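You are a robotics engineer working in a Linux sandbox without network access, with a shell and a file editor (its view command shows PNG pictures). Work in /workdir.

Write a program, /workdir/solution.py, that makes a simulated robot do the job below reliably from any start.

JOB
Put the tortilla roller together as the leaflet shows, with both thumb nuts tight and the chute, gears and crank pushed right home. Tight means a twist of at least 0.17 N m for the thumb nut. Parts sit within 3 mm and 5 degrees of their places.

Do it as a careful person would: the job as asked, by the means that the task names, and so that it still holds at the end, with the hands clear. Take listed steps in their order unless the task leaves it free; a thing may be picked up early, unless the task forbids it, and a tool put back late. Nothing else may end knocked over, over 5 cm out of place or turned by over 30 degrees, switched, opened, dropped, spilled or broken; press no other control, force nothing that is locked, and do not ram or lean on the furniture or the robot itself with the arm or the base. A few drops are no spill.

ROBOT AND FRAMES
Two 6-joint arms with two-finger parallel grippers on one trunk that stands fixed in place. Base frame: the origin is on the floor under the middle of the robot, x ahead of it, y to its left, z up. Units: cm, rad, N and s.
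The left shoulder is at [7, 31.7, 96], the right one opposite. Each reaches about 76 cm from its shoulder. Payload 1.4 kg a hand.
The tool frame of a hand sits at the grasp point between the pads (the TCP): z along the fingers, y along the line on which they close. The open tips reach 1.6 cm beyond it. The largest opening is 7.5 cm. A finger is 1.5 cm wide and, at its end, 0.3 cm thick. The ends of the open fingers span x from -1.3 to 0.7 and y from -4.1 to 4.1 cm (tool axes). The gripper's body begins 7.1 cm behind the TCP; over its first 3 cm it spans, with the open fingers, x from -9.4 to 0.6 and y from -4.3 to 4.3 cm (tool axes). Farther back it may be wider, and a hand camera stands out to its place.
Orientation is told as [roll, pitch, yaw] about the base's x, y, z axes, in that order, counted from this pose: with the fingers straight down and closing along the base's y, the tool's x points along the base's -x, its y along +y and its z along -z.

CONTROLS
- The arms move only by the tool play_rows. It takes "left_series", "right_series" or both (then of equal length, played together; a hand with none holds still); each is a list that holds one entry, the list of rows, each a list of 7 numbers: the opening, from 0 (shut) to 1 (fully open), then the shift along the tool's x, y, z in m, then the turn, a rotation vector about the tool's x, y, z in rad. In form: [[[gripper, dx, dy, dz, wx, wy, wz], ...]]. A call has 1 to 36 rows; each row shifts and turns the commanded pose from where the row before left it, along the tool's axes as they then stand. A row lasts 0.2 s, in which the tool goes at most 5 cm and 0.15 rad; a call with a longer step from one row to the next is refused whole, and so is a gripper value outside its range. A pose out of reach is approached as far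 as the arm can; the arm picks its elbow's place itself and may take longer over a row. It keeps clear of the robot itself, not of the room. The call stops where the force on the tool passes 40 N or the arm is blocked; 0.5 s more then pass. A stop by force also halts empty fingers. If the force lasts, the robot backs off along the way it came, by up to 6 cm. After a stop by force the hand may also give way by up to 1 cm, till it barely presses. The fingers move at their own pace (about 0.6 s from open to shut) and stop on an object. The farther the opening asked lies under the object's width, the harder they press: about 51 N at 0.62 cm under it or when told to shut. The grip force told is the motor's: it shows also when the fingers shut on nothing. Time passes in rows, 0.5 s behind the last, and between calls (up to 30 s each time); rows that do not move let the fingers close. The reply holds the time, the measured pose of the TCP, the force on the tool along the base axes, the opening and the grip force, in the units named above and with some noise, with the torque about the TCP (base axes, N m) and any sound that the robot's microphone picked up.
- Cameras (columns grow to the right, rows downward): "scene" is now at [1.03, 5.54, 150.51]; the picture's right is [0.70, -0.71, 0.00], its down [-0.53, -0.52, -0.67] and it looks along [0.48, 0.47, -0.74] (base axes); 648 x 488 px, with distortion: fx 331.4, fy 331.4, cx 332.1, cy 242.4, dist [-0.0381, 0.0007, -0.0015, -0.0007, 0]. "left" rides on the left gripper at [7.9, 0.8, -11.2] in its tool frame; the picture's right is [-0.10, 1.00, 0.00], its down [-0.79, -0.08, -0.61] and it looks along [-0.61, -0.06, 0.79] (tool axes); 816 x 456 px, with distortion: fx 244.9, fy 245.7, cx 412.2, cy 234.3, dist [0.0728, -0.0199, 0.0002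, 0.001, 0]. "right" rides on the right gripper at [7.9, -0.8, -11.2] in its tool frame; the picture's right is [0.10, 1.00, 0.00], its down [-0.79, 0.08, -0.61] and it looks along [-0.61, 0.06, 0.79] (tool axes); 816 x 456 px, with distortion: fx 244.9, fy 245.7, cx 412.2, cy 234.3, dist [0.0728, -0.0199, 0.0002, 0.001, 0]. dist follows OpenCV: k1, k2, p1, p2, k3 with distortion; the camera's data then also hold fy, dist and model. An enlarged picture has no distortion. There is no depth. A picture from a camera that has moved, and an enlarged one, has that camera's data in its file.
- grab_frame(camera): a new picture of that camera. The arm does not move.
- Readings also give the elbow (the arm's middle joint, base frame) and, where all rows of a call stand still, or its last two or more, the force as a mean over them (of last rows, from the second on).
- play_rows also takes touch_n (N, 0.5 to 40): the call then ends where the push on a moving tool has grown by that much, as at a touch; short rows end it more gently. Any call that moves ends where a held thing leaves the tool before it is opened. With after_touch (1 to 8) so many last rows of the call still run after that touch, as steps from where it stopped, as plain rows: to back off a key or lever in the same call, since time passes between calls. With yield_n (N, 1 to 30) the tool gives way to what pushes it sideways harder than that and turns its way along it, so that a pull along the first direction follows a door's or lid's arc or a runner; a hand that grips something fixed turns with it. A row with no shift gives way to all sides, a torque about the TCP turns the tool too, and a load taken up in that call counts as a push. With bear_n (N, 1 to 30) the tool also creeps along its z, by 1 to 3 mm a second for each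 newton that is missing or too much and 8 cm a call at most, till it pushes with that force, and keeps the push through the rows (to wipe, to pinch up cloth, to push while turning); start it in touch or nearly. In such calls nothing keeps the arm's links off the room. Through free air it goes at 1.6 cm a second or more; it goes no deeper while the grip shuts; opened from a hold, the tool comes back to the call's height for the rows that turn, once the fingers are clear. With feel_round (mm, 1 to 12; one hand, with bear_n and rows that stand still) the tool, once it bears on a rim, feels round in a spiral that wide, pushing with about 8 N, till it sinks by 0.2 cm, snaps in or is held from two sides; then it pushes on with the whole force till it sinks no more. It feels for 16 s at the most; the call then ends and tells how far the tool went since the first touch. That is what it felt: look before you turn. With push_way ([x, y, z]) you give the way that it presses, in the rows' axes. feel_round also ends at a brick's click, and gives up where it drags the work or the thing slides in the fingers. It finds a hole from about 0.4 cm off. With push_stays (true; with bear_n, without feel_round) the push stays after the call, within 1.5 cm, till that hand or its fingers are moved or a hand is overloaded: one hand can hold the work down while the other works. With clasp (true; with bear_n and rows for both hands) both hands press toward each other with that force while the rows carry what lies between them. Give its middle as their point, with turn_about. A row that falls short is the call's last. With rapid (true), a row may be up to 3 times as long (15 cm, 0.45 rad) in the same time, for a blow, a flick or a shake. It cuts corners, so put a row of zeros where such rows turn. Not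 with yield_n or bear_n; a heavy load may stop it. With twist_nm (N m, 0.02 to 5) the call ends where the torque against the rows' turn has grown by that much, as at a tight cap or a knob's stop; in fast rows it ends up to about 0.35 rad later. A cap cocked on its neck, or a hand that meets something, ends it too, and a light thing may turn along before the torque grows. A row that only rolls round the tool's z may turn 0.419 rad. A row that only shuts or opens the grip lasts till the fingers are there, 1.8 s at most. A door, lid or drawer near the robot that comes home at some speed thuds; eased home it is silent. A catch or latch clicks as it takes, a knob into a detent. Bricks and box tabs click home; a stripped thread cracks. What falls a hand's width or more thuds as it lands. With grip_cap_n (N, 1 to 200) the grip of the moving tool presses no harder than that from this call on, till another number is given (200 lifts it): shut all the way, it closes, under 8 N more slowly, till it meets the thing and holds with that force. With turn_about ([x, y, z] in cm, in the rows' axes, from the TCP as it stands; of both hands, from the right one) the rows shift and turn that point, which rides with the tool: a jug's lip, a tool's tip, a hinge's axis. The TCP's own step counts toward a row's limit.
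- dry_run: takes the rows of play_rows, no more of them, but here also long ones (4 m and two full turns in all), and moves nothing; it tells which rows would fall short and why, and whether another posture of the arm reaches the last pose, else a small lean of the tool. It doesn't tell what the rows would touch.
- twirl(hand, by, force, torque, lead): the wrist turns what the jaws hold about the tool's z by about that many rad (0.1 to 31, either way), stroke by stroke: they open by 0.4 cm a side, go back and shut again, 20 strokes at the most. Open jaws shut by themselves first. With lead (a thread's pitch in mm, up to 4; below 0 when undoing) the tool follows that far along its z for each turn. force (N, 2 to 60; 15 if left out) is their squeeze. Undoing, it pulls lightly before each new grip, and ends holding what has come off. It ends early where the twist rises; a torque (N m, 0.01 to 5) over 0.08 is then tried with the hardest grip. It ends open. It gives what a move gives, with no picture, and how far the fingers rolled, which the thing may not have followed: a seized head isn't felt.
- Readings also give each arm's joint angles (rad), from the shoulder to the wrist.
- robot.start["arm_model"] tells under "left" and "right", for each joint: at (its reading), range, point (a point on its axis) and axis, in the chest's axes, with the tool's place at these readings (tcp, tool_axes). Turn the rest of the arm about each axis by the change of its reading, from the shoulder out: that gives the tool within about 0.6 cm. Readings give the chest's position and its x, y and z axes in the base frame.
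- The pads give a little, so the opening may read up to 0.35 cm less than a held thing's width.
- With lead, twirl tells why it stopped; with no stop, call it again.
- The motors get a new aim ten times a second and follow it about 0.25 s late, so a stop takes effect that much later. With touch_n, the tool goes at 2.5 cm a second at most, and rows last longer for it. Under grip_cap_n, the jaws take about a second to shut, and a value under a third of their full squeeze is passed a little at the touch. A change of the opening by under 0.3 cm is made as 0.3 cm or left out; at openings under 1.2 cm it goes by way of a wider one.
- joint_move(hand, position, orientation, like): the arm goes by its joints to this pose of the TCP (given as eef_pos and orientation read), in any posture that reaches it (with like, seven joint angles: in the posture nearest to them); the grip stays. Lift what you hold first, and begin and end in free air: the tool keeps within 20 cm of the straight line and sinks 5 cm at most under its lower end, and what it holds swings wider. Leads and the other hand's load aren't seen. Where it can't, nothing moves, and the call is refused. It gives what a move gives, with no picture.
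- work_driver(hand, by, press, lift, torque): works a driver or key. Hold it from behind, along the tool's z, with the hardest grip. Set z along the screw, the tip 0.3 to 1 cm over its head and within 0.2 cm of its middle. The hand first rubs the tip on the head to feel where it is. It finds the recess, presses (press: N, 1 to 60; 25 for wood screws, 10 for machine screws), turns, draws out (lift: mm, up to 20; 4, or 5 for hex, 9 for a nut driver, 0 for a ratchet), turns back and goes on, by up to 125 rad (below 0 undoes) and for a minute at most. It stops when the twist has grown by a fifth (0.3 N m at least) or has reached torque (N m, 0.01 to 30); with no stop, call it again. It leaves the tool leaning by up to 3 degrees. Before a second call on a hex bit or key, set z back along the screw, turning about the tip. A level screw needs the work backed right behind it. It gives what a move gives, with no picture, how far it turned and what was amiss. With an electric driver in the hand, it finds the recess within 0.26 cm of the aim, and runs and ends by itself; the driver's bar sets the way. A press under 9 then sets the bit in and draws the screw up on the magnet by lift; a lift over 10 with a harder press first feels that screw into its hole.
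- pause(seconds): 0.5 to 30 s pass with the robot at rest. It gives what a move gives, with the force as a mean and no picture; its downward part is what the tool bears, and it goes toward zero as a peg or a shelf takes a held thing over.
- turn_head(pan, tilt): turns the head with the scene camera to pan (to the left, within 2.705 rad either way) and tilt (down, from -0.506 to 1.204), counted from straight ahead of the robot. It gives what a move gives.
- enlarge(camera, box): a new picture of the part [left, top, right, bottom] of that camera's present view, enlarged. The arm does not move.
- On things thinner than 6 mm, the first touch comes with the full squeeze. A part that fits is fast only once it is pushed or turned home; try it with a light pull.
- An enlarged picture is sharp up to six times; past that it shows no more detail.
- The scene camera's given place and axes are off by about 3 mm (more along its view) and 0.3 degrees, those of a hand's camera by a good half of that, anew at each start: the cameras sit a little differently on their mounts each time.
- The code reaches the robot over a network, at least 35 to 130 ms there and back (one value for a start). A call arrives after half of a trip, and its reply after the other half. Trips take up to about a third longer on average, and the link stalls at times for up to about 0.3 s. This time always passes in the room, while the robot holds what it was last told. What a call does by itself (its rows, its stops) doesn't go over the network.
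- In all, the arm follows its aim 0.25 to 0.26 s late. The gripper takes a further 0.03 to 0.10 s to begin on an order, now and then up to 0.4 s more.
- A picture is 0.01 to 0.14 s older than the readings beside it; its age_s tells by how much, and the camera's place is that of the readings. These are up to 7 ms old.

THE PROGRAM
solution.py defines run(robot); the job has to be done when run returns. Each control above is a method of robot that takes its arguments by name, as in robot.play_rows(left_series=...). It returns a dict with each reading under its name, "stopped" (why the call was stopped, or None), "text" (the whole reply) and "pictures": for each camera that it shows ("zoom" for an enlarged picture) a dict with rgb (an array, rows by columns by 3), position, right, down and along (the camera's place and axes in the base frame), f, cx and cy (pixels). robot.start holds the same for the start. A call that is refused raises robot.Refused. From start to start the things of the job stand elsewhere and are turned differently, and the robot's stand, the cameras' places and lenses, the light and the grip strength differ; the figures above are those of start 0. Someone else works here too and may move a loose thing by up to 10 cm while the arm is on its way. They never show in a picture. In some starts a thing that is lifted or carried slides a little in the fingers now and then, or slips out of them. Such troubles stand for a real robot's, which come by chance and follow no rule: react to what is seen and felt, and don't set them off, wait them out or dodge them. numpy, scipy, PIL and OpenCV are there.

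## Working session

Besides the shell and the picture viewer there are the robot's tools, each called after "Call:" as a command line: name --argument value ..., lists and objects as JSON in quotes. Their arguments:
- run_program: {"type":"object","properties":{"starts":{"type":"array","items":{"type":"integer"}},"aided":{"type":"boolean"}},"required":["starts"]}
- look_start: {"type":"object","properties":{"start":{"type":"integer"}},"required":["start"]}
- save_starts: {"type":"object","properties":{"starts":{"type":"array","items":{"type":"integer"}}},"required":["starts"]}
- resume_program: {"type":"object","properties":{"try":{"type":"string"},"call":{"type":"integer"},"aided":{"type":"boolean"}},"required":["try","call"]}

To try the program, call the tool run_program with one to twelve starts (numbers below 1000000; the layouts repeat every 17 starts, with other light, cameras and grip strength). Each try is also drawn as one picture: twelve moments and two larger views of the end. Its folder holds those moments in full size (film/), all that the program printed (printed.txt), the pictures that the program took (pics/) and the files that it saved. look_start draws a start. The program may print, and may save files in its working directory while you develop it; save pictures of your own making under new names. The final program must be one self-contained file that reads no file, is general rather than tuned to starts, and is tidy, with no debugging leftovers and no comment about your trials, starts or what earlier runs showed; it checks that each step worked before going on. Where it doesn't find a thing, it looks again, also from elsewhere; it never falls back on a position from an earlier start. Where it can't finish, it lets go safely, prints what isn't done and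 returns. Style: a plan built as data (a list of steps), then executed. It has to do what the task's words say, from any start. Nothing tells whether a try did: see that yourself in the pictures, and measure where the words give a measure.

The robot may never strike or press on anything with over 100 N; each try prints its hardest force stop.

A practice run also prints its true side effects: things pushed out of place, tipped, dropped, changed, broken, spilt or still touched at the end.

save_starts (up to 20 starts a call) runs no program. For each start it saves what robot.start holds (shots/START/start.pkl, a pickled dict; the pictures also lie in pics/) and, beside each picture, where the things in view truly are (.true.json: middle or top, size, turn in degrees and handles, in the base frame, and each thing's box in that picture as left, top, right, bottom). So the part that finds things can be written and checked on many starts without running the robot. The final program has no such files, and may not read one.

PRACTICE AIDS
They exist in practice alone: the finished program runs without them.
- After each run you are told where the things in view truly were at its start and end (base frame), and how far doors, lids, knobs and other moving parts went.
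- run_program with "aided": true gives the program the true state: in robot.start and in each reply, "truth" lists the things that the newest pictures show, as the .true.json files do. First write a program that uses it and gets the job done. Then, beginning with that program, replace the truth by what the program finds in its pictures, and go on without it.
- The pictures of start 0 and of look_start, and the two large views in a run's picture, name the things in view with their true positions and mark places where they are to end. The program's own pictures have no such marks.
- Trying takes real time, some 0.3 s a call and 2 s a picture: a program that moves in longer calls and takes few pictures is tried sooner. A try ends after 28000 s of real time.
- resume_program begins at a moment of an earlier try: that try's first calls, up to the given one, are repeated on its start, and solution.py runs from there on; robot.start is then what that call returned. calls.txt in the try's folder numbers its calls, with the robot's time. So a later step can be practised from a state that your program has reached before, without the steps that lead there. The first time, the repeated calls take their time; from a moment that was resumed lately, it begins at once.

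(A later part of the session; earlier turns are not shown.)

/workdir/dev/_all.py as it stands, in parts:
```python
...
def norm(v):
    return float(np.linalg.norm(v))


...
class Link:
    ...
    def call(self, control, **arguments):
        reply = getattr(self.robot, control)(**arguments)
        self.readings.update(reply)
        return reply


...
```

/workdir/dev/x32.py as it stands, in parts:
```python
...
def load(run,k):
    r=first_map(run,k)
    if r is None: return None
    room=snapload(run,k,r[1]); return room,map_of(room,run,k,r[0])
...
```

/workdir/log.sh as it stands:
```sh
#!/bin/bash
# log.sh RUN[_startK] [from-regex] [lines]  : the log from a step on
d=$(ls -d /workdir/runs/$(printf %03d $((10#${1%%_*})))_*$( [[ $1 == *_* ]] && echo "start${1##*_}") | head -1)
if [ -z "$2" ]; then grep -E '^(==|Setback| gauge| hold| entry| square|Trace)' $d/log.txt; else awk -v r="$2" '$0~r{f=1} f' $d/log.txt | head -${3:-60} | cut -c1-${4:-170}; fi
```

```bash
cd /workdir; ./log.sh 061_72 "== tighten the right" 200 200 | grep -v "^   fit.*frame" | cut -c1-150 | sed -n '1,150p' | awk 'NR<14 || NR>84'
```

```text
== tighten the right thumb nut (call 423, t=574, real 1042)
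   call424 right {} p=[54.66, -0.01, 91.4] f=[-4.2, -1.6, -1.2] tq=[0.0, 0.01, -0.04] o=3.38 g=0.1  
   call426 right {} p=[54.66, -0.01, 91.41] f=[-4.6, -1.1, -0.4] tq=[-0.07, 0.0, -0.05] o=3.38 g=0.1  
   call428 right {} p=[54.66, -0.01, 91.41] f=[-3.7, -0.8, 0.5] tq=[-0.04, -0.02, -0.02] o=3.38 g=0.0  
   call431 right {} p=[54.66, 0.0, 91.41] f=[-3.3, -0.6, -0.8] tq=[-0.02, 0.01, -0.03] o=3.38 g=0.1  
   call433 right {} p=[54.66, 0.0, 91.41] f=[-3.5, -1.1, 0.6] tq=[-0.04, 0.04, 0.05] o=3.38 g=0.0  
   fit#303 nut m=0.75 w=0.72 n=450 d=[-0.01 -0.09  0.  ] [0.1 0.  2.4] 0.2s
   fit#304 nut m=0.73 w=0.72 n=450 d=[-0.02 -0.08  0.  ] [ 0.2 -0.1  0.5] 0.1s
   fit#305 nut m=0.75 w=0.72 n=450 d=[-0.01 -0.09  0.  ] [ 0.1  0.  -4.1] 0.1s
   call435 right {} p=[54.6, -0.17, 88.63] f=[-0.5, 0.0, -0.4] tq=[0.0, 0.0, 0.0] o=3.38 g=0.0  
   call436 right {'rapid': True, 'twist_nm': 0.294} p=[53.47, 1.18, 88.86] f=[0.0, -4.9, -0.4] tq=[-0.03, 0.06, -0.02] o=2.26 g=52.6  
   call437 right {'rapid': True} p=[54.89, -0.18, 88.67] f=[-6.1, -1.5, -0.4] tq=[-0.03, -0.01, -0.04] o=3.46 g=0.0  
   call438 right {'rapid': True, 'twist_nm': 0.294} p=[53.48, 1.12, 88.87] f=[-4.3, -6.5, -0.6] tq=[-0.02, -0.04, 0.06] o=2.24 g=53.2  
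   call518 right {} p=[54.24, 0.16, 88.11] f=[2.6, 1.0, 0.6] tq=[-0.09, -0.03, 0.12] o=2.24 g=53.5  
   call519 right {} p=[54.2, 0.19, 88.12] f=[4.6, 0.9, -0.3] tq=[-0.12, -0.14, 0.12] o=2.26 g=52.7  
   call520 right {'rapid': True} p=[54.48, -0.28, 88.08] f=[-3.4, -1.4, 0.1] tq=[0.0, -0.03, -0.04] o=3.46 g=0.0  
   call522 right {} p=[54.49, -0.28, 88.09] f=[-3.5, -0.2, 0.0] tq=[-0.01, -0.01, -0.01] o=3.46 g=0.0  
   call524 right {} p=[54.49, -0.28, 88.09] f=[-3.4, 0.1, -0.2] tq=[-0.04, -0.06, 0.01] o=3.46 g=0.0  
   call527 right {} p=[54.49, -0.27, 88.09] f=[-2.9, -1.4, 0.6] tq=[0.01, -0.02, 0.0] o=3.46 g=0.0  
   call529 right {} p=[54.5, -0.27, 88.09] f=[-2.3, -0.3, -0.7] tq=[-0.06, -0.02, 0.03] o=3.46 g=0.1  
   fit#323 nut m=0.72 w=0.71 n=358 d=[-0.    0.02 -0.  ] [-0.3 -0.1 -0.7] 0.1s
   fit#324 nut m=0.74 w=0.72 n=401 d=[-0.    0.01 -0.  ] [-0.2  0.1  4.8] 0.0s
   fit#325 nut m=0.72 w=0.71 n=359 d=[-0.02  0.02 -0.  ] [-0.2  0.  -0.9] 0.0s
   call531 right {'rapid': True, 'twist_nm': 0.294} p=[53.78, 1.05, 88.42] f=[3.9, -0.7, 1.1] tq=[-0.01, 0.17, 0.2] o=2.23 g=52.9  
   call532 right {'rapid': True} p=[54.35, -0.66, 87.81] f=[3.5, -5.8, 6.3] tq=[-0.12, -0.05, -0.13] o=3.41 g=0.1  
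   call533 right {} p=[54.31, -0.54, 87.75] f=[-8.4, -12.0, 5.9] tq=[-0.06, -0.07, -0.19] o=3.4 g=0.1  
   call534 right {} p=[54.35, -0.47, 87.75] f=[-10.9, -12.5, 5.4] tq=[-0.12, -0.07, -0.26] o=3.38 g=0.1  
   call535 right {'rapid': True, 'twist_nm': 0.294} p=[52.79, -1.25, 87.34] f=[-3.9, -4.3, 0.6] tq=[0.14, 0.02, -0.01] o=0.0 g=41.2 stopped in row 9 (
   call536 right {} p=[52.92, -0.7, 89.38] f=[0.1, 0.1, -1.3] tq=[-0.02, 0.04, -0.01] o=0.0 g=40.3  
   call537 right {'rapid': True} p=[54.91, -0.13, 90.52] f=[-7.3, -1.5, -0.3] tq=[-0.04, 0.03, -0.03] o=3.4 g=0.2  
   call539 right {} p=[54.96, -0.1, 90.49] f=[-2.3, 0.2, 0.9] tq=[0.0, 0.04, 0.01] o=3.4 g=0.0  
   call541 right {} p=[54.96, -0.1, 90.49] f=[-2.8, -1.0, 0.4] tq=[0.0, 0.01, 0.03] o=3.4 g=0.0  
   call544 right {} p=[54.99, -0.08, 90.48] f=[-1.3, -0.2, -0.7] tq=[-0.02, 0.02, -0.02] o=3.4 g=0.0  
   call546 right {} p=[54.99, -0.08, 90.48] f=[-2.4, 0.2, 0.4] tq=[-0.03, 0.03, -0.02] o=3.4 g=0.1  
   fit#328 nut m=0.75 w=0.74 n=454 d=[ 0.03 -0.04  0.01] [0.1 0.  1.1] 0.2s
   fit#329 nut m=0.79 w=0.77 n=453 d=[0.01 0.   0.  ] [ 0.1 -0.  -0.6] 0.1s
   fit#330 nut m=0.78 w=0.77 n=452 d=[0.01 0.   0.  ] [ 0.1 -0.   5.7] 0.1s
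   call548 right {} p=[54.76, -0.17, 88.12] f=[4.4, 0.9, 0.8] tq=[-0.02, -0.01, -0.02] o=3.4 g=0.0  
   call549 right {'rapid': True, 'twist_nm': 0.294} p=[53.75, 1.09, 88.31] f=[-0.3, -7.8, -0.1] tq=[0.04, 0.01, 0.31] o=2.23 g=53.2  
   call550 right {'rapid': True} p=[54.27, -0.67, 87.74] f=[-7.0, -8.9, 4.5] tq=[-0.15, -0.12, -0.18] o=3.4 g=0.1  
   call551 right {} p=[54.26, -0.54, 87.81] f=[-4.0, -11.1, 5.2] tq=[-0.01, -0.05, -0.19] o=3.38 g=0.0  
   call552 right {} p=[54.26, -0.48, 87.74] f=[-10.1, -12.6, 6.2] tq=[-0.1, -0.09, -0.18] o=3.38 g=0.0  
   call553 right {} p=[54.44, -0.5, 87.8] f=[-2.7, -14.0, 7.4] tq=[-0.04, 0.06, 0.02] o=2.22 g=53.4  
  grip 2.22
   call554 right {} p=[54.36, -0.43, 87.83] f=[1.4, -14.6, 8.5] tq=[0.09, -0.04, 0.29] o=2.21 g=52.9  
   call555 right {} p=[54.26, -0.35, 87.84] f=[0.8, -15.2, 7.8] tq=[-0.01, 0.12, 0.49] o=2.22 g=53.1  
   call556 right {} p=[54.89, 1.28, 88.68] f=[-0.5, -0.8, 1.4] tq=[-0.06, 0.03, -0.02] o=3.42 g=0.1  
   call557 right {} p=[54.94, 1.34, 90.93] f=[-5.6, -0.8, -1.3] tq=[0.0, -0.06, -0.01] o=3.42 g=0.1  
   call558 right {} p=[18.94, -39.13, 102.29] f=[0.2, 1.4, 0.0] tq=[-0.03, 0.01, 0.0] o=3.42 g=0.0  
   fit#332 nut m=0.88 w=0.85 n=110 d=[ 0.02 -0.01  0.03] [ 0.1  0.1 -0. ] 0.1s
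   fit#333 nut m=0.88 w=0.85 n=110 d=[ 0.02 -0.01  0.03] [ 0.1  0.1 -0. ] 0.0s
   fit#334 nut m=0.88 w=0.85 n=109 d=[-0.01 -0.01 -0.38] [ 0.1  0.  -0. ] 0.0s
   fit#335 nut m=0.87 w=0.85 n=109 d=[-0.04 -0.01 -0.8 ] [ 0.1  0.  -0. ] 0.0s
   fit#336 nut m=0.49 w=0.44 n=112 d=[-0.01 -0.01 -0.15] [-0.   0.3 -0. ] 0.0s
   fit#337 nut m=0.49 w=0.45 n=111 d=[-0.04 -0.01 -0.54] [-0.   0.2  0. ] 0.0s
 gauge right stud 0.03
== put a gear on the plain roller (call 559, t=787, real 1380)
   call560 left {} p=[52.29, 22.82, 90.71] f=[-3.9, -0.6, -0.6] tq=[0.06, -0.03, 0.04] o=7.5 g=0.1  
   fit#340 other m=0.28 w=0.23 n=363 d=[ 0.01 -0.31  0.03] [-0.1 18.6  0.6] 0.1s
   fit#341 other m=0.31 w=0.27 n=408 d=[ 0.03 -0.09  0.01] [  0.  -10.8  -0.1] 0.0s
   fit#342 other m=0.31 w=0.16 n=309 d=[-0.05 -0.13  0.13] [ -0.2 -13.8   0.2] 0.0s
   fit#343 other m=0.35 w=0.27 n=417 d=[0.   0.16 0.01] [-0.5 -2.9  0.3] 0.1s
   fit#344 other m=0.34 w=0.27 n=417 d=[ 0.   -0.04  0.01] [-0.5 -2.   0.5] 0.1s
   fit#345 other m=0.34 w=0.27 n=417 d=[0.01 0.35 0.01] [-0.4 -3.4  0.2] 0.1s
   fit#346 other m=0.78 w=0.70 n=416 d=[ 0.04  0.08 -0.02] [  0.1 -25.3   0.1] 0.0s
   fit#347 other m=0.78 w=0.70 n=416 d=[ 0.03 -0.11 -0.01] [  0.1 -25.3   0.1] 0.0s
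   fit#348 other m=0.78 w=0.71 n=415 d=[ 0.04  0.27 -0.02] [  0.1 -25.3   0.1] 0.0s
   fit#349 other m=0.78 w=0.70 n=416 d=[ 0.04  0.08 -0.01] [  0.1 -10.3   0.1] 0.0s
   fit#350 other m=0.78 w=0.70 n=416 d=[ 0.03 -0.11 -0.01] [  0.1 -10.3   0.1] 0.0s
   fit#351 other m=0.78 w=0.71 n=415 d=[ 0.04  0.26 -0.02] [  0.  -10.4   0.1] 0.0s
   fit#352 other m=0.78 w=0.70 n=416 d=[ 0.04  0.08 -0.01] [0.  4.7 0.1] 0.1s
   fit#353 other m=0.78 w=0.70 n=416 d=[ 0.03 -0.11 -0.01] [0.  4.7 0.1] 0.1s
   fit#354 other m=0.78 w=0.71 n=415 d=[ 0.04  0.26 -0.02] [-0.   4.6  0.1] 0.0s
   fit#355 other m=0.78 w=0.70 n=416 d=[ 0.04  0.08 -0.01] [-0.  19.6  0.1] 0.0s
   fit#356 other m=0.78 w=0.70 n=416 d=[ 0.03 -0.11 -0.01] [ 0.  19.7  0.1] 0.0s
   fit#357 other m=0.78 w=0.71 n=415 d=[ 0.04  0.26 -0.02] [-0.  19.6  0.1] 0.0s
 square -34.7
   call563 left {} p=[45.68, 33.09, 82.67] f=[3.9, -0.7, -1.1] tq=[0.04, 0.03, -0.03] o=7.5 g=0.1  
   call565 left {} p=[45.63, 33.08, 82.59] f=[2.4, 0.4, -0.4] tq=[0.0, 0.01, 0.0] o=7.5 g=0.1  
```

```bash
cd /workdir; cat > /tmp/tight.py <<'F'
import re,glob,sys,numpy as np
for f in sorted(sum((glob.glob(f'/workdir/runs/{r}_*/log.txt') for r in sys.argv[1:]),[])):
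    s=open(f).read()
    for sec in s.split('== ')[1:]:
        if not sec.startswith('tighten'): continue
        calls=re.findall(r'call(\d+) (\w+) (\{.*?\}) p=(\[.*?\]) f=(\[.*?\]) tq=(\[.*?\]) o=([\d.]+) g=([\d.]+) (.*)',sec)
        F=np.array([eval(c[4]) for c in calls]); T=np.array([eval(c[5])[2] for c in calls]); O=np.array([float(c[6]) for c in calls])
        st=[i for i,c in enumerate(calls) if 'twist_nm' in c[2]]
        held=[i for i in range(len(calls)) if O[i]<2.6]
        n=np.linalg.norm(F,axis=1)
        print(f.split('/')[-2][4:],sec[12:17],calls[0][1][0],'strokes',len(st),'free tq %.2f±%.2f'%(np.median(T[st]),np.std(T[st][:-2])),'openF %.0f'%n[O>3].max(),'miss',sum(O[st]<1.8),'last',T[held][-6:],'F %.0f'%n[held[-1]],re.findall(r'gauge \w+ stud ([-\d.]+)',sec))
F
python /tmp/tight.py 059 061
```

```text
start52 left  l strokes 16 free tq 0.04±0.05 openF 9 miss 0 last [ 0.05  0.08  0.17  0.47 -0.02  0.42] F 6 ['0.04']
start52 right r strokes 18 free tq 0.04±0.02 openF 8 miss 0 last [0.04 0.22 0.19 0.26 0.34 0.47] F 1 ['0.05']
start54 left  l strokes 17 free tq 0.05±0.03 openF 7 miss 0 last [0.02 0.09 0.34 0.14 0.35 0.65] F 6 ['0.05']
start54 right r strokes 16 free tq 0.06±0.03 openF 8 miss 0 last [0.43 0.05 0.17 0.29 0.25 0.38] F 6 ['0.05']
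start55 left  l strokes 16 free tq 0.05±0.02 openF 8 miss 0 last [0.01 0.25 0.2  0.17 0.24 0.4 ] F 4 ['0.03']
start55 right r strokes 18 free tq 0.04±0.02 openF 10 miss 0 last [0.06 0.03 0.05 0.35 0.04 0.58] F 8 ['0.03']
start56 left  l strokes 19 free tq 0.03±0.04 openF 9 miss 0 last [ 0.04 -0.1   0.    0.1   0.31  0.61] F 10 ['0.03']
start56 right r strokes 19 free tq 0.05±0.03 openF 8 miss 0 last [0.06 0.07 0.2  0.42 0.09 0.36] F 7 ['0.05']
start57 left  l strokes 16 free tq 0.06±0.02 openF 8 miss 0 last [0.41 0.11 0.3  0.42 0.35 0.52] F 6 ['0.04']
start57 right r strokes 19 free tq 0.05±0.06 openF 9 miss 0 last [0.2  0.21 0.28 0.26 0.37 0.45] F 3 ['0.03']
start58 left  l strokes 16 free tq 0.06±0.03 openF 7 miss 0 last [0.21 0.16 0.21 0.24 0.22 0.53] F 7 ['0.04']
start58 right r strokes 19 free tq 0.04±0.04 openF 8 miss 1 last [ 0.16  0.04  0.03 -0.16  0.32  0.73] F 9 ['0.05']
start59 left  l strokes 15 free tq 0.04±0.02 openF 9 miss 0 last [0.36 0.25 0.2  0.14 0.28 0.65] F 8 ['0.03']
start59 right r strokes 20 free tq 0.04±0.02 openF 14 miss 1 last [ 0.07  0.    0.01 -0.12  0.04  0.38] F 6 ['0.02']
start60 left  l strokes 16 free tq 0.05±0.03 openF 8 miss 0 last [0.6  0.15 0.32 0.18 0.31 0.61] F 8 ['0.03']
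start60 right r strokes 18 free tq 0.04±0.02 openF 9 miss 0 last [-0.22 -0.03  0.14  0.25  0.35  0.42] F 8 ['0.03']
start61 left  l strokes 17 free tq 0.07±0.05 openF 8 miss 0 last [ 0.22  0.16  0.39 -0.04  0.35  0.39] F 5 ['0.06']
start61 right r strokes 14 free tq 0.04±0.03 openF 10 miss 0 last [0.07 0.09 0.06 0.04 0.03 0.01] F 7 ['0.24']
numpy/_core/fromnumeric.py:3860: RuntimeWarning: Mean of empty slice.
  return _methods._mean(a, axis=axis, dtype=dtype,
numpy/_core/_methods.py:144: RuntimeWarning: invalid value encountered in scalar divide
  ret = ret.dtype.type(ret / rcount)
numpy/_core/_methods.py:222: RuntimeWarning: Degrees of freedom <= 0 for slice
  ret = _var(a, axis=axis, dtype=dtype, out=out, ddof=ddof,
numpy/_core/_methods.py:180: RuntimeWarning: invalid value encountered in divide
  arrmean = um.true_divide(arrmean, div, out=arrmean,
numpy/_core/_methods.py:214: RuntimeWarning: invalid value encountered in scalar divide
  ret = ret.dtype.type(ret / rcount)
Traceback (most recent call last):
  File "/tmp/tight.py", line 11, in <module>
    print(f.split('/')[-2][4:],sec[12:17],calls[0][1][0],'strokes',len(st),'free tq %.2f±%.2f'%(np.median(T[st]),np.std(T[st][:-2])),'openF %.0f'%n[O>3].max(),'miss',sum(O[st]<1.8),'last',T[held][-6:],'F %.0f'%n[held[-1]],re.findall(r'gauge \w+ stud ([-\d.]+)',sec))
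                                                                                                                                                                                                                    ~~~~^^^^
IndexError: list index out of range
```

```bash
cd /workdir; sed -i 's/^        F=np.array/        if not any("twist_nm" in c[2] for c in calls): continue\n        F=np.array/' /tmp/tight.py; python /tmp/tight.py 059 061 | tail -25;  ./log.sh 059_58 "== tighten the right" 300 200 | sed '/== put a gear/,$d' | grep -v "^   fit" | cut -c1-170 | tail -22
```

```text
start61 left  l strokes 17 free tq 0.07±0.05 openF 8 miss 0 last [ 0.22  0.16  0.39 -0.04  0.35  0.39] F 5 ['0.06']
start61 right r strokes 14 free tq 0.04±0.03 openF 10 miss 0 last [0.07 0.09 0.06 0.04 0.03 0.01] F 7 ['0.24']
start61 right l strokes 5 free tq 0.05±0.01 openF 9 miss 0 last [0.25 0.25 0.28 0.16 0.19 0.53] F 7 ['0.05']
start62 left  l strokes 16 free tq 0.06±0.03 openF 7 miss 0 last [0.26 0.18 0.14 0.13 0.29 0.41] F 5 ['0.03']
start62 right r strokes 19 free tq 0.05±0.03 openF 8 miss 0 last [ 0.07  0.11  0.11 -0.19  0.08  0.58] F 6 ['0.04']
start63 left  l strokes 16 free tq 0.04±0.02 openF 9 miss 0 last [ 0.04  0.07  0.35 -0.03  0.15  0.61] F 8 ['0.03']
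start63 right l strokes 20 free tq 0.06±0.03 openF 8 miss 0 last [-0.02  0.07  0.53 -0.06  0.23  0.47] F 6 ['0.04']
start70 left  l strokes 16 free tq 0.06±0.02 openF 8 miss 0 last [ 0.04  0.03  0.16  0.11 -0.01  0.37] F 8 ['0.03']
start70 right r strokes 19 free tq 0.07±0.02 openF 9 miss 0 last [0.18 0.33 0.27 0.25 0.21 0.47] F 8 ['0.04']
start72 left  l strokes 15 free tq 0.03±0.03 openF 8 miss 0 last [-0.09  0.08  0.29  0.24  0.32  0.61] F 9 ['0.05']
start72 right r strokes 22 free tq 0.05±0.10 openF 17 miss 1 last [-0.01 -0.01  0.31  0.02  0.29  0.49] F 17 ['0.03']
start74 left  l strokes 18 free tq 0.05±0.02 openF 8 miss 2 last [-0.02  0.01 -0.03  0.28  0.12  0.58] F 9 ['0.04']
start74 right r strokes 17 free tq 0.06±0.02 openF 8 miss 0 last [ 0.05  0.05  0.35 -0.04  0.15  0.45] F 8 ['0.01']
start75 left  l strokes 18 free tq 0.06±0.03 openF 8 miss 0 last [ 0.08  0.06 -0.05  0.41  0.23  0.59] F 4 ['0.04']
start75 right r strokes 17 free tq 0.07±0.03 openF 8 miss 0 last [0.21 0.3  0.31 0.35 0.4  0.48] F 6 ['0.04']
start76 left  l strokes 16 free tq 0.04±0.04 openF 8 miss 0 last [0.05 0.07 0.02 0.49 0.08 0.46] F 7 ['0.05']
start76 right r strokes 21 free tq 0.06±0.06 openF 8 miss 0 last [0.05 0.25 0.22 0.7  0.01 0.47] F 9 ['0.03']
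start77 left  l strokes 15 free tq 0.07±0.02 openF 8 miss 0 last [0.09 0.07 0.08 0.75 0.05 0.68] F 9 ['0.05']
start77 right r strokes 20 free tq 0.04±0.02 openF 10 miss 0 last [0.05 0.03 0.2  0.45 0.04 0.47] F 9 ['0.03']
start78 left  l strokes 16 free tq 0.06±0.04 openF 8 miss 0 last [0.14 0.04 0.09 0.35 0.11 0.4 ] F 5 ['0.03']
start78 right r strokes 21 free tq 0.04±0.02 openF 9 miss 2 last [0.04 0.06 0.39 0.1  0.3  0.48] F 7 ['0.03']
start79 left  l strokes 16 free tq 0.06±0.03 openF 8 miss 0 last [-0.01  0.02  0.07  0.15  0.18  0.46] F 10 ['0.03']
start79 right r strokes 19 free tq 0.04±0.03 openF 8 miss 0 last [ 0.02 -0.01  0.15  0.3  -0.03  0.42] F 7 ['0.04']
start80 left  l strokes 17 free tq 0.05±0.02 openF 7 miss 0 last [-0.04  0.16  0.16  0.22  0.37  0.75] F 8 ['0.03']
start80 right l strokes 20 free tq 0.05±0.03 openF 9 miss 0 last [ 0.05  0.05  0.5  -0.02  0.31  0.41] F 6 ['0.04']
   call460 right {'rapid': True, 'twist_nm': 0.294} p=[54.04, -4.6, 87.31] f=[-4.0, -6.0, 0.1] tq=[0.04, 0.13, 0.01] o=2.3 g=58.1  
   call461 right {'rapid': True} p=[54.82, -6.2, 88.25] f=[-7.1, -0.6, -0.1] tq=[0.03, 0.02, -0.02] o=3.39 g=0.1  
   call462 right {'rapid': True, 'twist_nm': 0.294} p=[54.06, -4.66, 87.45] f=[-2.4, -4.4, 0.3] tq=[-0.08, -0.04, 0.04] o=2.25 g=58.0  
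   call463 right {'rapid': True} p=[54.83, -6.16, 88.1] f=[-5.6, 1.3, 0.4] tq=[-0.03, -0.02, -0.01] o=3.36 g=0.0  
   call466 right {'rapid': True, 'twist_nm': 0.294} p=[54.05, -4.58, 87.38] f=[4.6, 3.7, 0.1] tq=[-0.02, 0.33, 0.08] o=2.23 g=58.8  
   call467 right {'rapid': True} p=[54.66, -6.21, 88.03] f=[-6.2, -0.4, -1.1] tq=[-0.02, 0.02, -0.04] o=3.43 g=0.1  
   call468 right {'rapid': True, 'twist_nm': 0.294} p=[53.62, -4.53, 87.28] f=[-5.2, -4.2, 1.3] tq=[-0.01, -0.06, 0.16] o=2.23 g=57.8  
   call469 right {'rapid': True} p=[55.05, -6.23, 88.22] f=[1.4, 0.4, 0.2] tq=[-0.06, 0.02, -0.02] o=3.42 g=0.1  
   call470 right {} p=[54.8, -6.1, 88.0] f=[-6.1, 0.2, -0.2] tq=[0.09, 0.02, 0.02] o=3.42 g=0.0  
   call471 right {'rapid': True, 'twist_nm': 0.294} p=[52.49, -3.73, 86.64] f=[-2.3, -1.4, 0.0] tq=[0.02, 0.03, 0.04] o=0.0 g=42.6 stopped in row 18 (right hand): the hel
   call472 right {} p=[52.64, -3.79, 88.56] f=[0.8, 0.6, -1.0] tq=[0.04, 0.04, 0.03] o=0.0 g=42.1  
   call473 right {'rapid': True} p=[54.71, -6.45, 90.32] f=[5.3, 0.5, 1.0] tq=[-0.05, 0.05, -0.04] o=3.4 g=0.1  
   call476 right {} p=[54.66, -6.22, 88.14] f=[0.0, 0.0, -0.4] tq=[-0.03, 0.03, 0.03] o=3.4 g=0.2  
   call477 right {'rapid': True, 'twist_nm': 0.294} p=[53.72, -5.03, 87.28] f=[1.9, 1.7, 2.5] tq=[0.09, 0.04, -0.16] o=2.27 g=58.5 stopped in row 16 (right hand): the tor
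   call478 right {'rapid': True} p=[54.7, -6.19, 88.11] f=[-7.5, 0.1, -0.3] tq=[-0.03, -0.03, 0.02] o=3.37 g=0.1  
   call479 right {} p=[54.59, -6.08, 88.2] f=[6.6, 1.1, 1.6] tq=[-0.04, 0.26, 0.32] o=2.24 g=57.9  
  grip 2.24
   call480 right {} p=[54.48, -5.89, 88.14] f=[8.5, -0.9, 1.1] tq=[-0.01, 0.34, 0.73] o=2.25 g=58.5  
   call481 right {} p=[54.44, -5.93, 88.1] f=[3.5, -0.3, -0.2] tq=[0.0, 0.03, 0.0] o=3.35 g=0.1  
   call482 right {} p=[54.4, -5.92, 90.59] f=[0.9, 0.2, 0.1] tq=[0.05, -0.02, 0.02] o=3.35 g=0.0  
   call483 right {} p=[19.14, -39.12, 102.34] f=[0.3, -1.2, 1.7] tq=[0.03, -0.01, 0.0] o=3.35 g=0.0  
 gauge right stud 0.05
```

```bash
cd /workdir; ./log.sh 061_80 "== lay the forming" 400 200 | sed '/== put a bearing/,$d' | grep -v "^   fit" | cut -c1-190 | sed -n '1,200p' | grep -v "{} p=.* g=[0-9.]* *$" ; ./log.sh 061_80 "call39[3-8] " 8 220
```

```text
== lay the forming roller in the front slots (call 318, t=382, real 720)
 hold forming roller left cost=4.3 w=4.0 p=[-30.2  -7.8   3.8] z=[-0.01 -0.03 -1.  ] y=[-0.01  1.   -0.03]
   ends 0.06
   ends 0.41
 hold forming roller left cost=4.8 w=4.0 p=[-30.6  -8.    3.9] z=[-0.   -0.06 -1.  ] y=[-0.    1.   -0.06]
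   call331 left {'touch_n': 20} p=[51.3, 48.97, 77.65] f=[-3.0, -1.2, 0.2] tq=[0.0, -0.01, 0.01] o=5.18 g=0.0  
  grip 3.94
  grip 3.94
  grip 3.94
 entry final=True cost=1.3 p=[-0.2 -2.4 11.3] z=[-0.    0.35 -0.94] y=[-0.    0.94  0.35]
  grip 3.9
  grip 3.9
  grip 3.9
  grip 3.9
  grip 3.9
  grip 3.9
  grip 3.9
  at [ 0.38 -2.93 13.33] [18.2 -0.2 -0.3] True
  grip 3.9
  grip 3.9
  grip 3.9
  grip 3.9
  at [-0.12 -1.86 14.01] [17.5 -0.2  0.5] True
  grip 3.9
  grip 3.9
  grip 3.9
  grip 3.9
  at [-0.08 -2.34 13.47] [17.7  0.4 -0.2] True
   call384 left {'touch_n': 10} p=[56.87, 18.46, 85.16] f=[0.0, 0.8, -3.0] tq=[0.04, 0.09, -0.04] o=3.9 g=50.3  
  led [-0.06 -2.08 10.24] [19.4  0.3  0. ] f=[ 0.   0.8 -3. ]
  grip 3.9
  grip 3.9
  grip 3.9
  grip 3.9
  at [-0.   -2.07 10.22] [19.3 -0.7 -0.2] True
  let go [-0.   -2.07 10.22] [19.3 -0.7 -0.2]
   call397 left {} p=[57.03, 18.33, 85.25] f=[1.2, 0.5, -5.0] tq=[0.31, 0.52, 0.21] o=4.67 g=0.2 stopped in row 7 (left hand): the force on the tool passed its limit a 
  grip 3.89
   call399 left {'touch_n': 28} p=[56.62, 18.34, 86.74] f=[-0.4, 0.7, -4.1] tq=[0.02, -0.02, -0.03] o=3.89 g=50.2  
   call400 left {'touch_n': 28} p=[56.75, 18.3, 88.75] f=[1.2, -0.2, -4.7] tq=[-0.02, -0.02, -0.06] o=3.89 g=49.8  
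  grip 3.89
  grip 3.89
 entry final=True cost=1.3 p=[-0.2 -2.5 11.7] z=[-0.01  0.28 -0.96] y=[-0.    0.96  0.28]
  grip 3.89
  grip 3.89
  at [ 0.01 -1.83 14.12] [10.7 -0.2  0.3] True
  grip 3.89
  grip 3.89
  at [-0.01 -2.09 13.71] [ 9.7 -0.   0.1] True
   call422 left {'touch_n': 10} p=[56.86, 18.61, 85.64] f=[-0.9, 0.2, -2.8] tq=[0.04, 0.07, 0.0] o=3.89 g=50.1  
  led [-0.04 -2.13 10.37] [10.1  0.  -0. ] f=[-0.9  0.2 -2.8]
  grip 3.89
  grip 3.89
  grip 3.89
  grip 3.89
  at [ 0.03 -2.12 10.38] [9.6 0.1 0.1] True
  let go [ 0.03 -2.12 10.38] [9.6 0.1 0.1]
   ends 0.03
   ends 0.64
 gauge front 0.08
   call393 left {} p=[56.87, 18.46, 85.14] f=[-0.5, -0.6, -2.8] tq=[-0.02, 0.05, 0.0] o=3.9 g=50.3  
  grip 3.9
   fit#164 forming m=0.68 w=0.48 n=412 d=[ 0.01 -0.01  0.02] [-0.9  0.1 -0.3] 0.1s
   fit#165 forming m=0.87 w=0.80 n=79 d=[-0.01 -0.09 -0.02] [ 0.1 -0.  -0. ] 0.0s
  at [-0.   -2.07 10.22] [19.3 -0.7 -0.2] True
  let go [-0.   -2.07 10.22] [19.3 -0.7 -0.2]
   call396 left {} p=[57.08, 18.43, 85.22] f=[-1.2, 0.7, -2.1] tq=[-0.01, 0.48, 0.11] o=4.7 g=0.0  
   call397 left {} p=[57.03, 18.33, 85.25] f=[1.2, 0.5, -5.0] tq=[0.31, 0.52, 0.21] o=4.67 g=0.2 stopped in row 7 (left hand): the force on the tool passed its limit a 
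```

```bash
cd /workdir; ./log.sh 061_80 "== lay the forming" 400 200 | sed '/== put a bearing/,$d' | sed -n '/entry final/,$p' | grep -v "  grip" | head -42 | cut -c1-120; for f in runs/059_*/log.txt runs/061_*/log.txt; do sed -n '/== lay the forming/,/== put a bearing/p' $f | grep -A1 "let go" | tail -2 | tr '\n' ' ' | sed 's/call[0-9]* //; s/ p=\[[^]]*\]//' | cut -c1-150; echo; done
```

```text
 entry final=True cost=1.3 p=[-0.2 -2.4 11.3] z=[-0.    0.35 -0.94] y=[-0.    0.94  0.35]
   call340 left {} p=[56.12, 18.17, 88.31] f=[0.5, -0.5, -2.8] tq=[-0.01, 0.05, 0.04] o=3.9 g=49.9  
   call342 left {} p=[56.11, 18.18, 88.3] f=[-0.1, -0.3, -3.3] tq=[0.0, 0.0, -0.03] o=3.9 g=49.7  
   call344 left {} p=[56.11, 18.18, 88.3] f=[0.2, -0.6, -2.7] tq=[-0.03, 0.06, 0.0] o=3.9 g=50.7  
   fit#144 frame m=0.82 w=0.81 n=479 d=[0.05 0.32 0.03] [-0.2  0.2  0.1] 0.2s
   fit#145 frame m=0.82 w=0.81 n=478 d=[0.05 0.32 0.03] [-0.2  0.2  0.1] 0.1s
   call346 left {} p=[56.1, 18.19, 88.29] f=[-0.2, -0.3, -3.2] tq=[-0.01, 0.04, 0.01] o=3.9 g=50.0  
   call348 left {} p=[56.1, 18.19, 88.28] f=[0.5, 0.0, -3.1] tq=[-0.04, 0.02, -0.05] o=3.9 g=49.6  
   call350 left {} p=[56.1, 18.19, 88.28] f=[0.4, 0.0, -2.4] tq=[-0.04, 0.08, 0.01] o=3.9 g=50.0  
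   fit#146 frame m=0.82 w=0.81 n=481 d=[0.05 0.31 0.03] [-0.2  0.2  0.1] 0.1s
   fit#147 frame m=0.82 w=0.80 n=478 d=[0.05 0.31 0.03] [-0.2  0.2  0.1] 0.1s
   fit#148 forming m=0.67 w=0.50 n=510 d=[ 0.02  0.02 -0.06] [0.3 0.6 0. ] 0.1s
   call353 left {} p=[56.1, 18.19, 88.27] f=[0.0, -0.2, -2.6] tq=[-0.01, 0.04, -0.02] o=3.9 g=50.1  
   call355 left {} p=[56.1, 18.2, 88.27] f=[-0.5, -0.2, -2.8] tq=[-0.01, 0.03, 0.02] o=3.9 g=50.5  
   fit#149 forming m=0.68 w=0.54 n=498 d=[ 0.05 -0.   -0.16] [-0.   0.6 -0.1] 0.1s
   fit#150 forming m=0.81 w=0.75 n=88 d=[-0.   -0.13 -0.03] [0.1 0.  0.2] 0.0s
  at [ 0.38 -2.93 13.33] [18.2 -0.2 -0.3] True
   call358 left {} p=[57.13, 18.78, 88.96] f=[-3.7, 1.2, -4.2] tq=[-0.04, 0.01, 0.03] o=3.9 g=50.3  
   call360 left {} p=[57.13, 18.78, 88.97] f=[-1.4, 0.7, -3.7] tq=[0.0, 0.03, 0.0] o=3.9 g=50.4  
   call362 left {} p=[57.13, 18.79, 88.97] f=[-2.0, 0.9, -3.9] tq=[0.01, -0.03, 0.05] o=3.9 g=49.8  
   fit#151 frame m=0.80 w=0.78 n=477 d=[-0.03 -0.16  0.04] [-0.1 -0.  -0.3] 0.1s
   fit#152 frame m=0.80 w=0.78 n=477 d=[-0.03 -0.16  0.04] [-0.1 -0.  -0.3] 0.1s
   fit#153 forming m=0.69 w=0.53 n=513 d=[-0.01 -0.02  0.  ] [-0.1  0.7 -0. ] 0.1s
   call365 left {} p=[57.14, 18.79, 88.98] f=[-1.0, 1.1, -3.3] tq=[-0.04, -0.01, 0.0] o=3.9 g=49.9  
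   call367 left {} p=[57.14, 18.79, 88.98] f=[-1.1, -0.3, -3.2] tq=[0.01, 0.06, 0.03] o=3.9 g=49.9  
   fit#154 forming m=0.70 w=0.54 n=488 d=[ 0.   -0.02 -0.02] [-0.3  2.7 -0. ] 0.1s
   fit#155 forming m=0.83 w=0.75 n=83 d=[ 0.01 -0.08 -0.01] [0.  0.  0.1] 0.0s
  at [-0.12 -1.86 14.01] [17.5 -0.2  0.5] True
   call370 left {} p=[56.64, 18.45, 88.47] f=[5.8, -1.8, -3.7] tq=[-0.02, 0.1, 0.01] o=3.9 g=50.1  
   call372 left {} p=[56.62, 18.44, 88.43] f=[4.0, -1.5, -4.6] tq=[-0.02, 0.06, 0.01] o=3.9 g=50.1  
   call374 left {} p=[56.62, 18.44, 88.43] f=[3.9, -0.7, -3.5] tq=[-0.03, 0.06, 0.02] o=3.9 g=49.5  
   fit#156 frame m=0.81 w=0.79 n=485 d=[-0.01 -0.08  0.06] [-0.1  0.  -0.1] 0.2s
   fit#157 frame m=0.81 w=0.79 n=480 d=[-0.01 -0.08  0.06] [-0.1  0.  -0.1] 0.1s
   fit#158 forming m=0.70 w=0.55 n=496 d=[-0.01  0.   -0.01] [0.  0.9 0. ] 0.1s
   call377 left {} p=[56.61, 18.44, 88.43] f=[3.1, -1.2, -4.3] tq=[0.0, 0.01, 0.02] o=3.9 g=50.3  
   call379 left {} p=[56.61, 18.44, 88.44] f=[2.5, -0.6, -4.2] tq=[-0.01, 0.05, -0.02] o=3.9 g=50.0  
   fit#159 forming m=0.69 w=0.54 n=482 d=[-0.01  0.   -0.01] [0.  1.7 0. ] 0.1s
   fit#160 forming m=0.87 w=0.80 n=79 d=[ 0.   -0.09 -0.02] [ 0.2 -0.   0. ] 0.0s
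  at [-0.08 -2.34 13.47] [17.7  0.4 -0.2] True
   call382 left {} p=[56.71, 18.41, 88.83] f=[3.6, -1.0, -4.1] tq=[0.04, 0.08, 0.04] o=3.9 g=50.1  
   call383 left {} p=[56.87, 18.36, 87.15] f=[0.1, 0.4, -2.8] tq=[-0.05, 0.05, -0.01] o=3.9 g=49.6  
   call384 left {'touch_n': 10} p=[56.87, 18.46, 85.16] f=[0.0, 0.8, -3.0] tq=[0.04, 0.09, -0.04] o=3.9 g=50.3  
  let go [-0.09 -2.13 11.13] [21.9  0.5  0.2]    left {} f=[0.2, -1.3, -0.6] tq=[-0.04, 0.0, -0.03] o=4.71 g=0.6   

  let go [-0.08 -2.14 11.1 ] [29.7  0.   0.1]    left {} f=[-4.3, 3.1, -3.0] tq=[-0.04, 0.1, -0.06] o=4.74 g=0.8   

  let go [ 0.06 -2.08 10.74] [19.8  0.5 -0.3]    left {} f=[-0.3, -0.1, -0.6] tq=[-0.05, 0.0, -0.01] o=4.71 g=0.3   

  let go [ 0.01 -2.08 10.66] [16.9 -0.5  0. ]    left {} f=[1.6, -1.9, -0.4] tq=[-0.03, 0.03, 0.0] o=4.71 g=0.1   

  let go [ 0.05 -2.07 11.04] [20.1 -0.1  0. ]    left {} f=[-0.7, -0.5, 0.1] tq=[-0.01, 0.06, -0.02] o=4.71 g=0.8   

  let go [-0.02 -2.09 10.74] [19.9 -0.2  0.2]    left {} f=[0.1, -1.0, -0.2] tq=[0.01, 0.05, -0.04] o=4.7 g=0.5   

  let go [-0.03 -2.11 10.51] [19.8  0.4  0.1]    left {} f=[0.1, -1.3, -0.1] tq=[-0.08, 0.05, -0.03] o=4.75 g=0.7   

  let go [ 0.06 -2.08 10.73] [20.5  0.3 -0.1]    left {} f=[0.9, -0.4, -0.9] tq=[-0.03, 0.04, 0.01] o=4.69 g=0.6   

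  let go [-0.01 -2.08 10.77] [19.7  0.2 -0.1]    left {} f=[1.6, -2.8, 0.2] tq=[-0.05, 0.09, -0.03] o=4.71 g=0.5   

  let go [ 0.06 -2.08 10.75] [20.1  0.6 -0.1]    left {} f=[0.6, -0.8, -1.1] tq=[-0.02, 0.02, 0.03] o=4.76 g=0.6   

  let go [-0.06 -2.17 10.52] [19.9 -0.6 -1.4]    left {} f=[-2.0, 1.4, -0.2] tq=[-0.02, 0.02, -0.05] o=4.72 g=0.9   

  let go [ 0.04 -2.1  10.65] [19.3  0.3 -0.2]    left {} f=[-2.4, 1.6, 0.3] tq=[-0.06, 0.01, 0.02] o=4.75 g=0.8   

  let go [-0.06 -2.07 10.76] [20.9  0.3 -0.2]    left {} f=[0.0, -0.2, -1.0] tq=[-0.03, -0.01, -0.01] o=4.7 g=0.4   

  let go [-0.06 -2.   11.25] [20.1 -0.   0.3]    left {} f=[-0.6, -0.3, -0.7] tq=[-0.03, 0.05, -0.04] o=4.77 g=0.9   

  let go [-0.02 -2.08 10.73] [19.5 -0.5  0.1]    left {} f=[0.7, -0.7, -0.5] tq=[-0.06, 0.07, -0.01] o=4.69 g=0.1   

  let go [-0.09 -2.11 10.62] [20.2  0.9 -0.2]    left {} f=[-1.2, 1.2, -3.5] tq=[0.04, 0.22, -0.06] o=4.72 g=1.1   

  let go [ 0.01 -2.09 10.88] [20.2  0.1 -0.2]    left {} f=[-0.9, 1.0, -2.9] tq=[0.14, 0.45, 0.07] o=4.69 g=0.1   

  let go [-0.06 -2.09 10.7 ] [20.1  0.3 -0.1]    left {} f=[-1.3, 0.5, -0.7] tq=[-0.07, -0.01, 0.0] o=4.76 g=0.7   

  let go [ 0.02 -2.09 10.55] [19.   0.2 -0.3]    left {} f=[-1.5, 0.6, -2.4] tq=[-0.04, -0.01, -0.01] o=4.72 g=0.5   

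  let go [ 0.03 -2.12 10.38] [9.6 0.1 0.1]    left {} f=[2.3, -0.9, -0.1] tq=[0.0, 0.06, 0.0] o=4.7 g=0.1   
```

```bash
cd /workdir; cat > /tmp/eye.py <<'F'
import re,json,glob,sys,numpy as np
for run in sys.argv[1:]:
    d=f'/workdir/runs/{run}'; s=open(d+'/log.txt').read()
    calls={int(c[0]):(c[1],np.array(eval(c[2]))) for c in re.findall(r'call(\d+) (\w+) \{.*?\} p=(\[.*?\])',s)}
    kinds={int(l.split()[0]):l.split()[3] for l in open(d+'/calls.txt')}
    pics=sorted(glob.glob(d+'/pics/*.json'))
    seq=''.join('e' if kinds[k]=='enlarge' else 'g' if kinds[k]=='grab_frame' else 'p' for k in sorted(kinds))
    print(run,len(pics),'enlarges',seq.count('e'),'triples',len(re.findall('epepe',seq)))
F
python /tmp/eye.py $(cd runs; ls -d 059_* 061_*); ls runs/061_start80/pics | sed -n '300,310p'; cat runs/061_start80/pics/$(ls runs/061_start80/pics | grep json | sed -n 150p)
```

```text
059_start52 232 enlarges 227 triples 31
059_start54 295 enlarges 290 triples 34
059_start55 223 enlarges 218 triples 30
059_start56 276 enlarges 271 triples 23
059_start57 224 enlarges 219 triples 23
059_start58 271 enlarges 266 triples 22
059_start59 230 enlarges 225 triples 25
059_start60 264 enlarges 259 triples 31
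059_start61 224 enlarges 219 triples 27
059_start62 269 enlarges 264 triples 30
061_start63 515 enlarges 508 triples 133
061_start70 447 enlarges 440 triples 121
061_start72 373 enlarges 366 triples 90
061_start74 539 enlarges 532 triples 145
061_start75 391 enlarges 384 triples 91
061_start76 399 enlarges 392 triples 96
061_start77 504 enlarges 497 triples 143
061_start78 506 enlarges 499 triples 142
061_start79 508 enlarges 501 triples 146
061_start80 621 enlarges 614 triples 168
118_zoom.png
1191_zoom.json
1191_zoom.png
1193_zoom.json
1193_zoom.png
1195_zoom.json
1195_zoom.png
1197_zoom.json
1197_zoom.png
1199_zoom.json
1199_zoom.png
{"position": [40.65, 28.89, 88.68], "right": [0.9985, -0.0553, -0.0008], "down": [-0.0416, -0.7601, 0.6485], "along": [-0.0364, -0.6475, -0.7612], "f": 1156.5, "cx": 418.6, "cy": 421.1, "age_s": 0.042}
```

```bash
cd /workdir; cat > /tmp/eye2.py <<'F'
import re,json,glob,sys,numpy as np
d=f'/workdir/runs/{sys.argv[1]}'; s=open(d+'/log.txt').read()
calls={int(c[0]):(c[1],np.array(eval(c[2]))) for c in re.findall(r'call(\d+) (\w+) \{.*?\} p=(\[.*?\])',s)}
out=[]
for f in glob.glob(d+'/pics/*.json'):
    n=int(f.split('/')[-1].split('_')[0]); j=json.load(open(f))
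    if j['position'][2]<140 and n-1 in calls: out.append((n,f.split('_')[-1],calls[n-1][0],np.linalg.norm(j['position']-calls[n-1][1]).round(2),j['position'],j.get('age_s')))
for o in sorted(out)[int(sys.argv[2]):int(sys.argv[3])]: print(*o)
F
python /tmp/eye2.py 061_start80 0 50
```

```text
19 zoom.json left 33.71 [10.73, 34.1, 112.09] 0.047
21 zoom.json left 13.81 [27.04, 29.7, 100.67] 0.028
26 zoom.json left 13.82 [27.03, 29.7, 100.66] 0.055
34 zoom.json left 13.78 [39.21, 23.86, 98.57] 0.027
36 zoom.json left 18.08 [39.21, 23.86, 98.57] 0.035
38 zoom.json left 15.85 [39.21, 23.85, 98.57] 0.034
41 zoom.json right 43.11 [34.35, 0.85, 95.49] 0.037
48 zoom.json right 51.33 [10.82, -34.01, 111.76] 0.04
51 zoom.json right 13.7 [38.89, -14.43, 91.34] 0.049
53 zoom.json right 13.7 [38.89, -14.43, 91.31] 0.025
55 zoom.json right 29.37 [38.88, -14.42, 91.31] 0.043
63 zoom.json right 13.73 [26.68, 15.41, 84.07] 0.036
65 zoom.json right 13.68 [26.72, 15.41, 84.1] 0.025
67 zoom.json right 19.68 [26.73, 15.41, 84.1] 0.03
69 zoom.json right 19.68 [26.73, 15.42, 84.1] 0.024
71 zoom.json right 19.68 [26.73, 15.42, 84.1] 0.043
83 zoom.json right 13.62 [54.36, -2.91, 106.87] 0.049
85 zoom.json right 50.24 [54.36, -2.91, 106.87] 0.044
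94 zoom.json left 38.39 [54.36, -2.92, 106.89] 0.041
99 zoom.json left 13.74 [40.45, 28.61, 90.62] 0.03
101 zoom.json left 13.73 [40.45, 28.61, 90.6] 0.038
103 zoom.json left 15.05 [40.45, 28.61, 90.6] 0.047
105 zoom.json left 15.13 [40.45, 28.61, 90.6] 0.031
107 zoom.json left 15.13 [40.45, 28.61, 90.6] 0.049
109 zoom.json left 16.58 [40.45, 28.61, 90.6] 0.025
110 zoom.json left 16.82 [40.45, 28.61, 90.6] 0.044
118 zoom.json left 12.27 [40.65, 28.89, 88.68] 0.042
120 zoom.json left 12.25 [40.64, 28.91, 88.67] 0.032
122 zoom.json left 12.25 [40.64, 28.91, 88.67] 0.031
132 zoom.json left 20.81 [40.75, 28.59, 88.29] 0.031
137 zoom.json left 20.82 [34.18, 43.28, 89.89] 0.033
139 zoom.json left 19.18 [34.17, 43.28, 89.88] 0.052
145 zoom.json right 35.29 [32.29, 6.99, 91.59] 0.055
152 zoom.json right 35.87 [33.26, 6.13, 88.94] 0.047
154 zoom.json right 42.83 [38.6, 23.8, 90.69] 0.026
167 zoom.json right 17.74 [48.43, -7.66, 81.05] 0.055
169 zoom.json right 17.69 [48.42, -7.66, 81.05] 0.053
171 zoom.json right 17.69 [48.42, -7.66, 81.04] 0.052
173 zoom.json right 18.53 [50.88, -8.19, 79.61] 0.052
175 zoom.json right 16.17 [50.88, -8.19, 79.61] 0.027
177 zoom.json left 29.7 [50.89, -8.19, 79.61] 0.026
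190 zoom.json left 24.84 [49.75, -3.58, 82.89] 0.04
192 zoom.json left 24.81 [49.71, -3.58, 82.84] 0.049
194 zoom.json left 24.17 [49.71, -3.58, 82.84] 0.034
201 zoom.json left 15.66 [35.87, 30.76, 83.3] 0.055
203 zoom.json left 20.28 [35.89, 30.81, 83.31] 0.031
205 zoom.json left 20.33 [35.88, 30.81, 83.3] 0.029
210 zoom.json left 20.21 [35.88, 30.81, 83.3] 0.055
212 zoom.json left 19.28 [36.48, 30.12, 81.84] 0.028
214 zoom.json left 19.27 [36.48, 30.11, 81.85] 0.027
```

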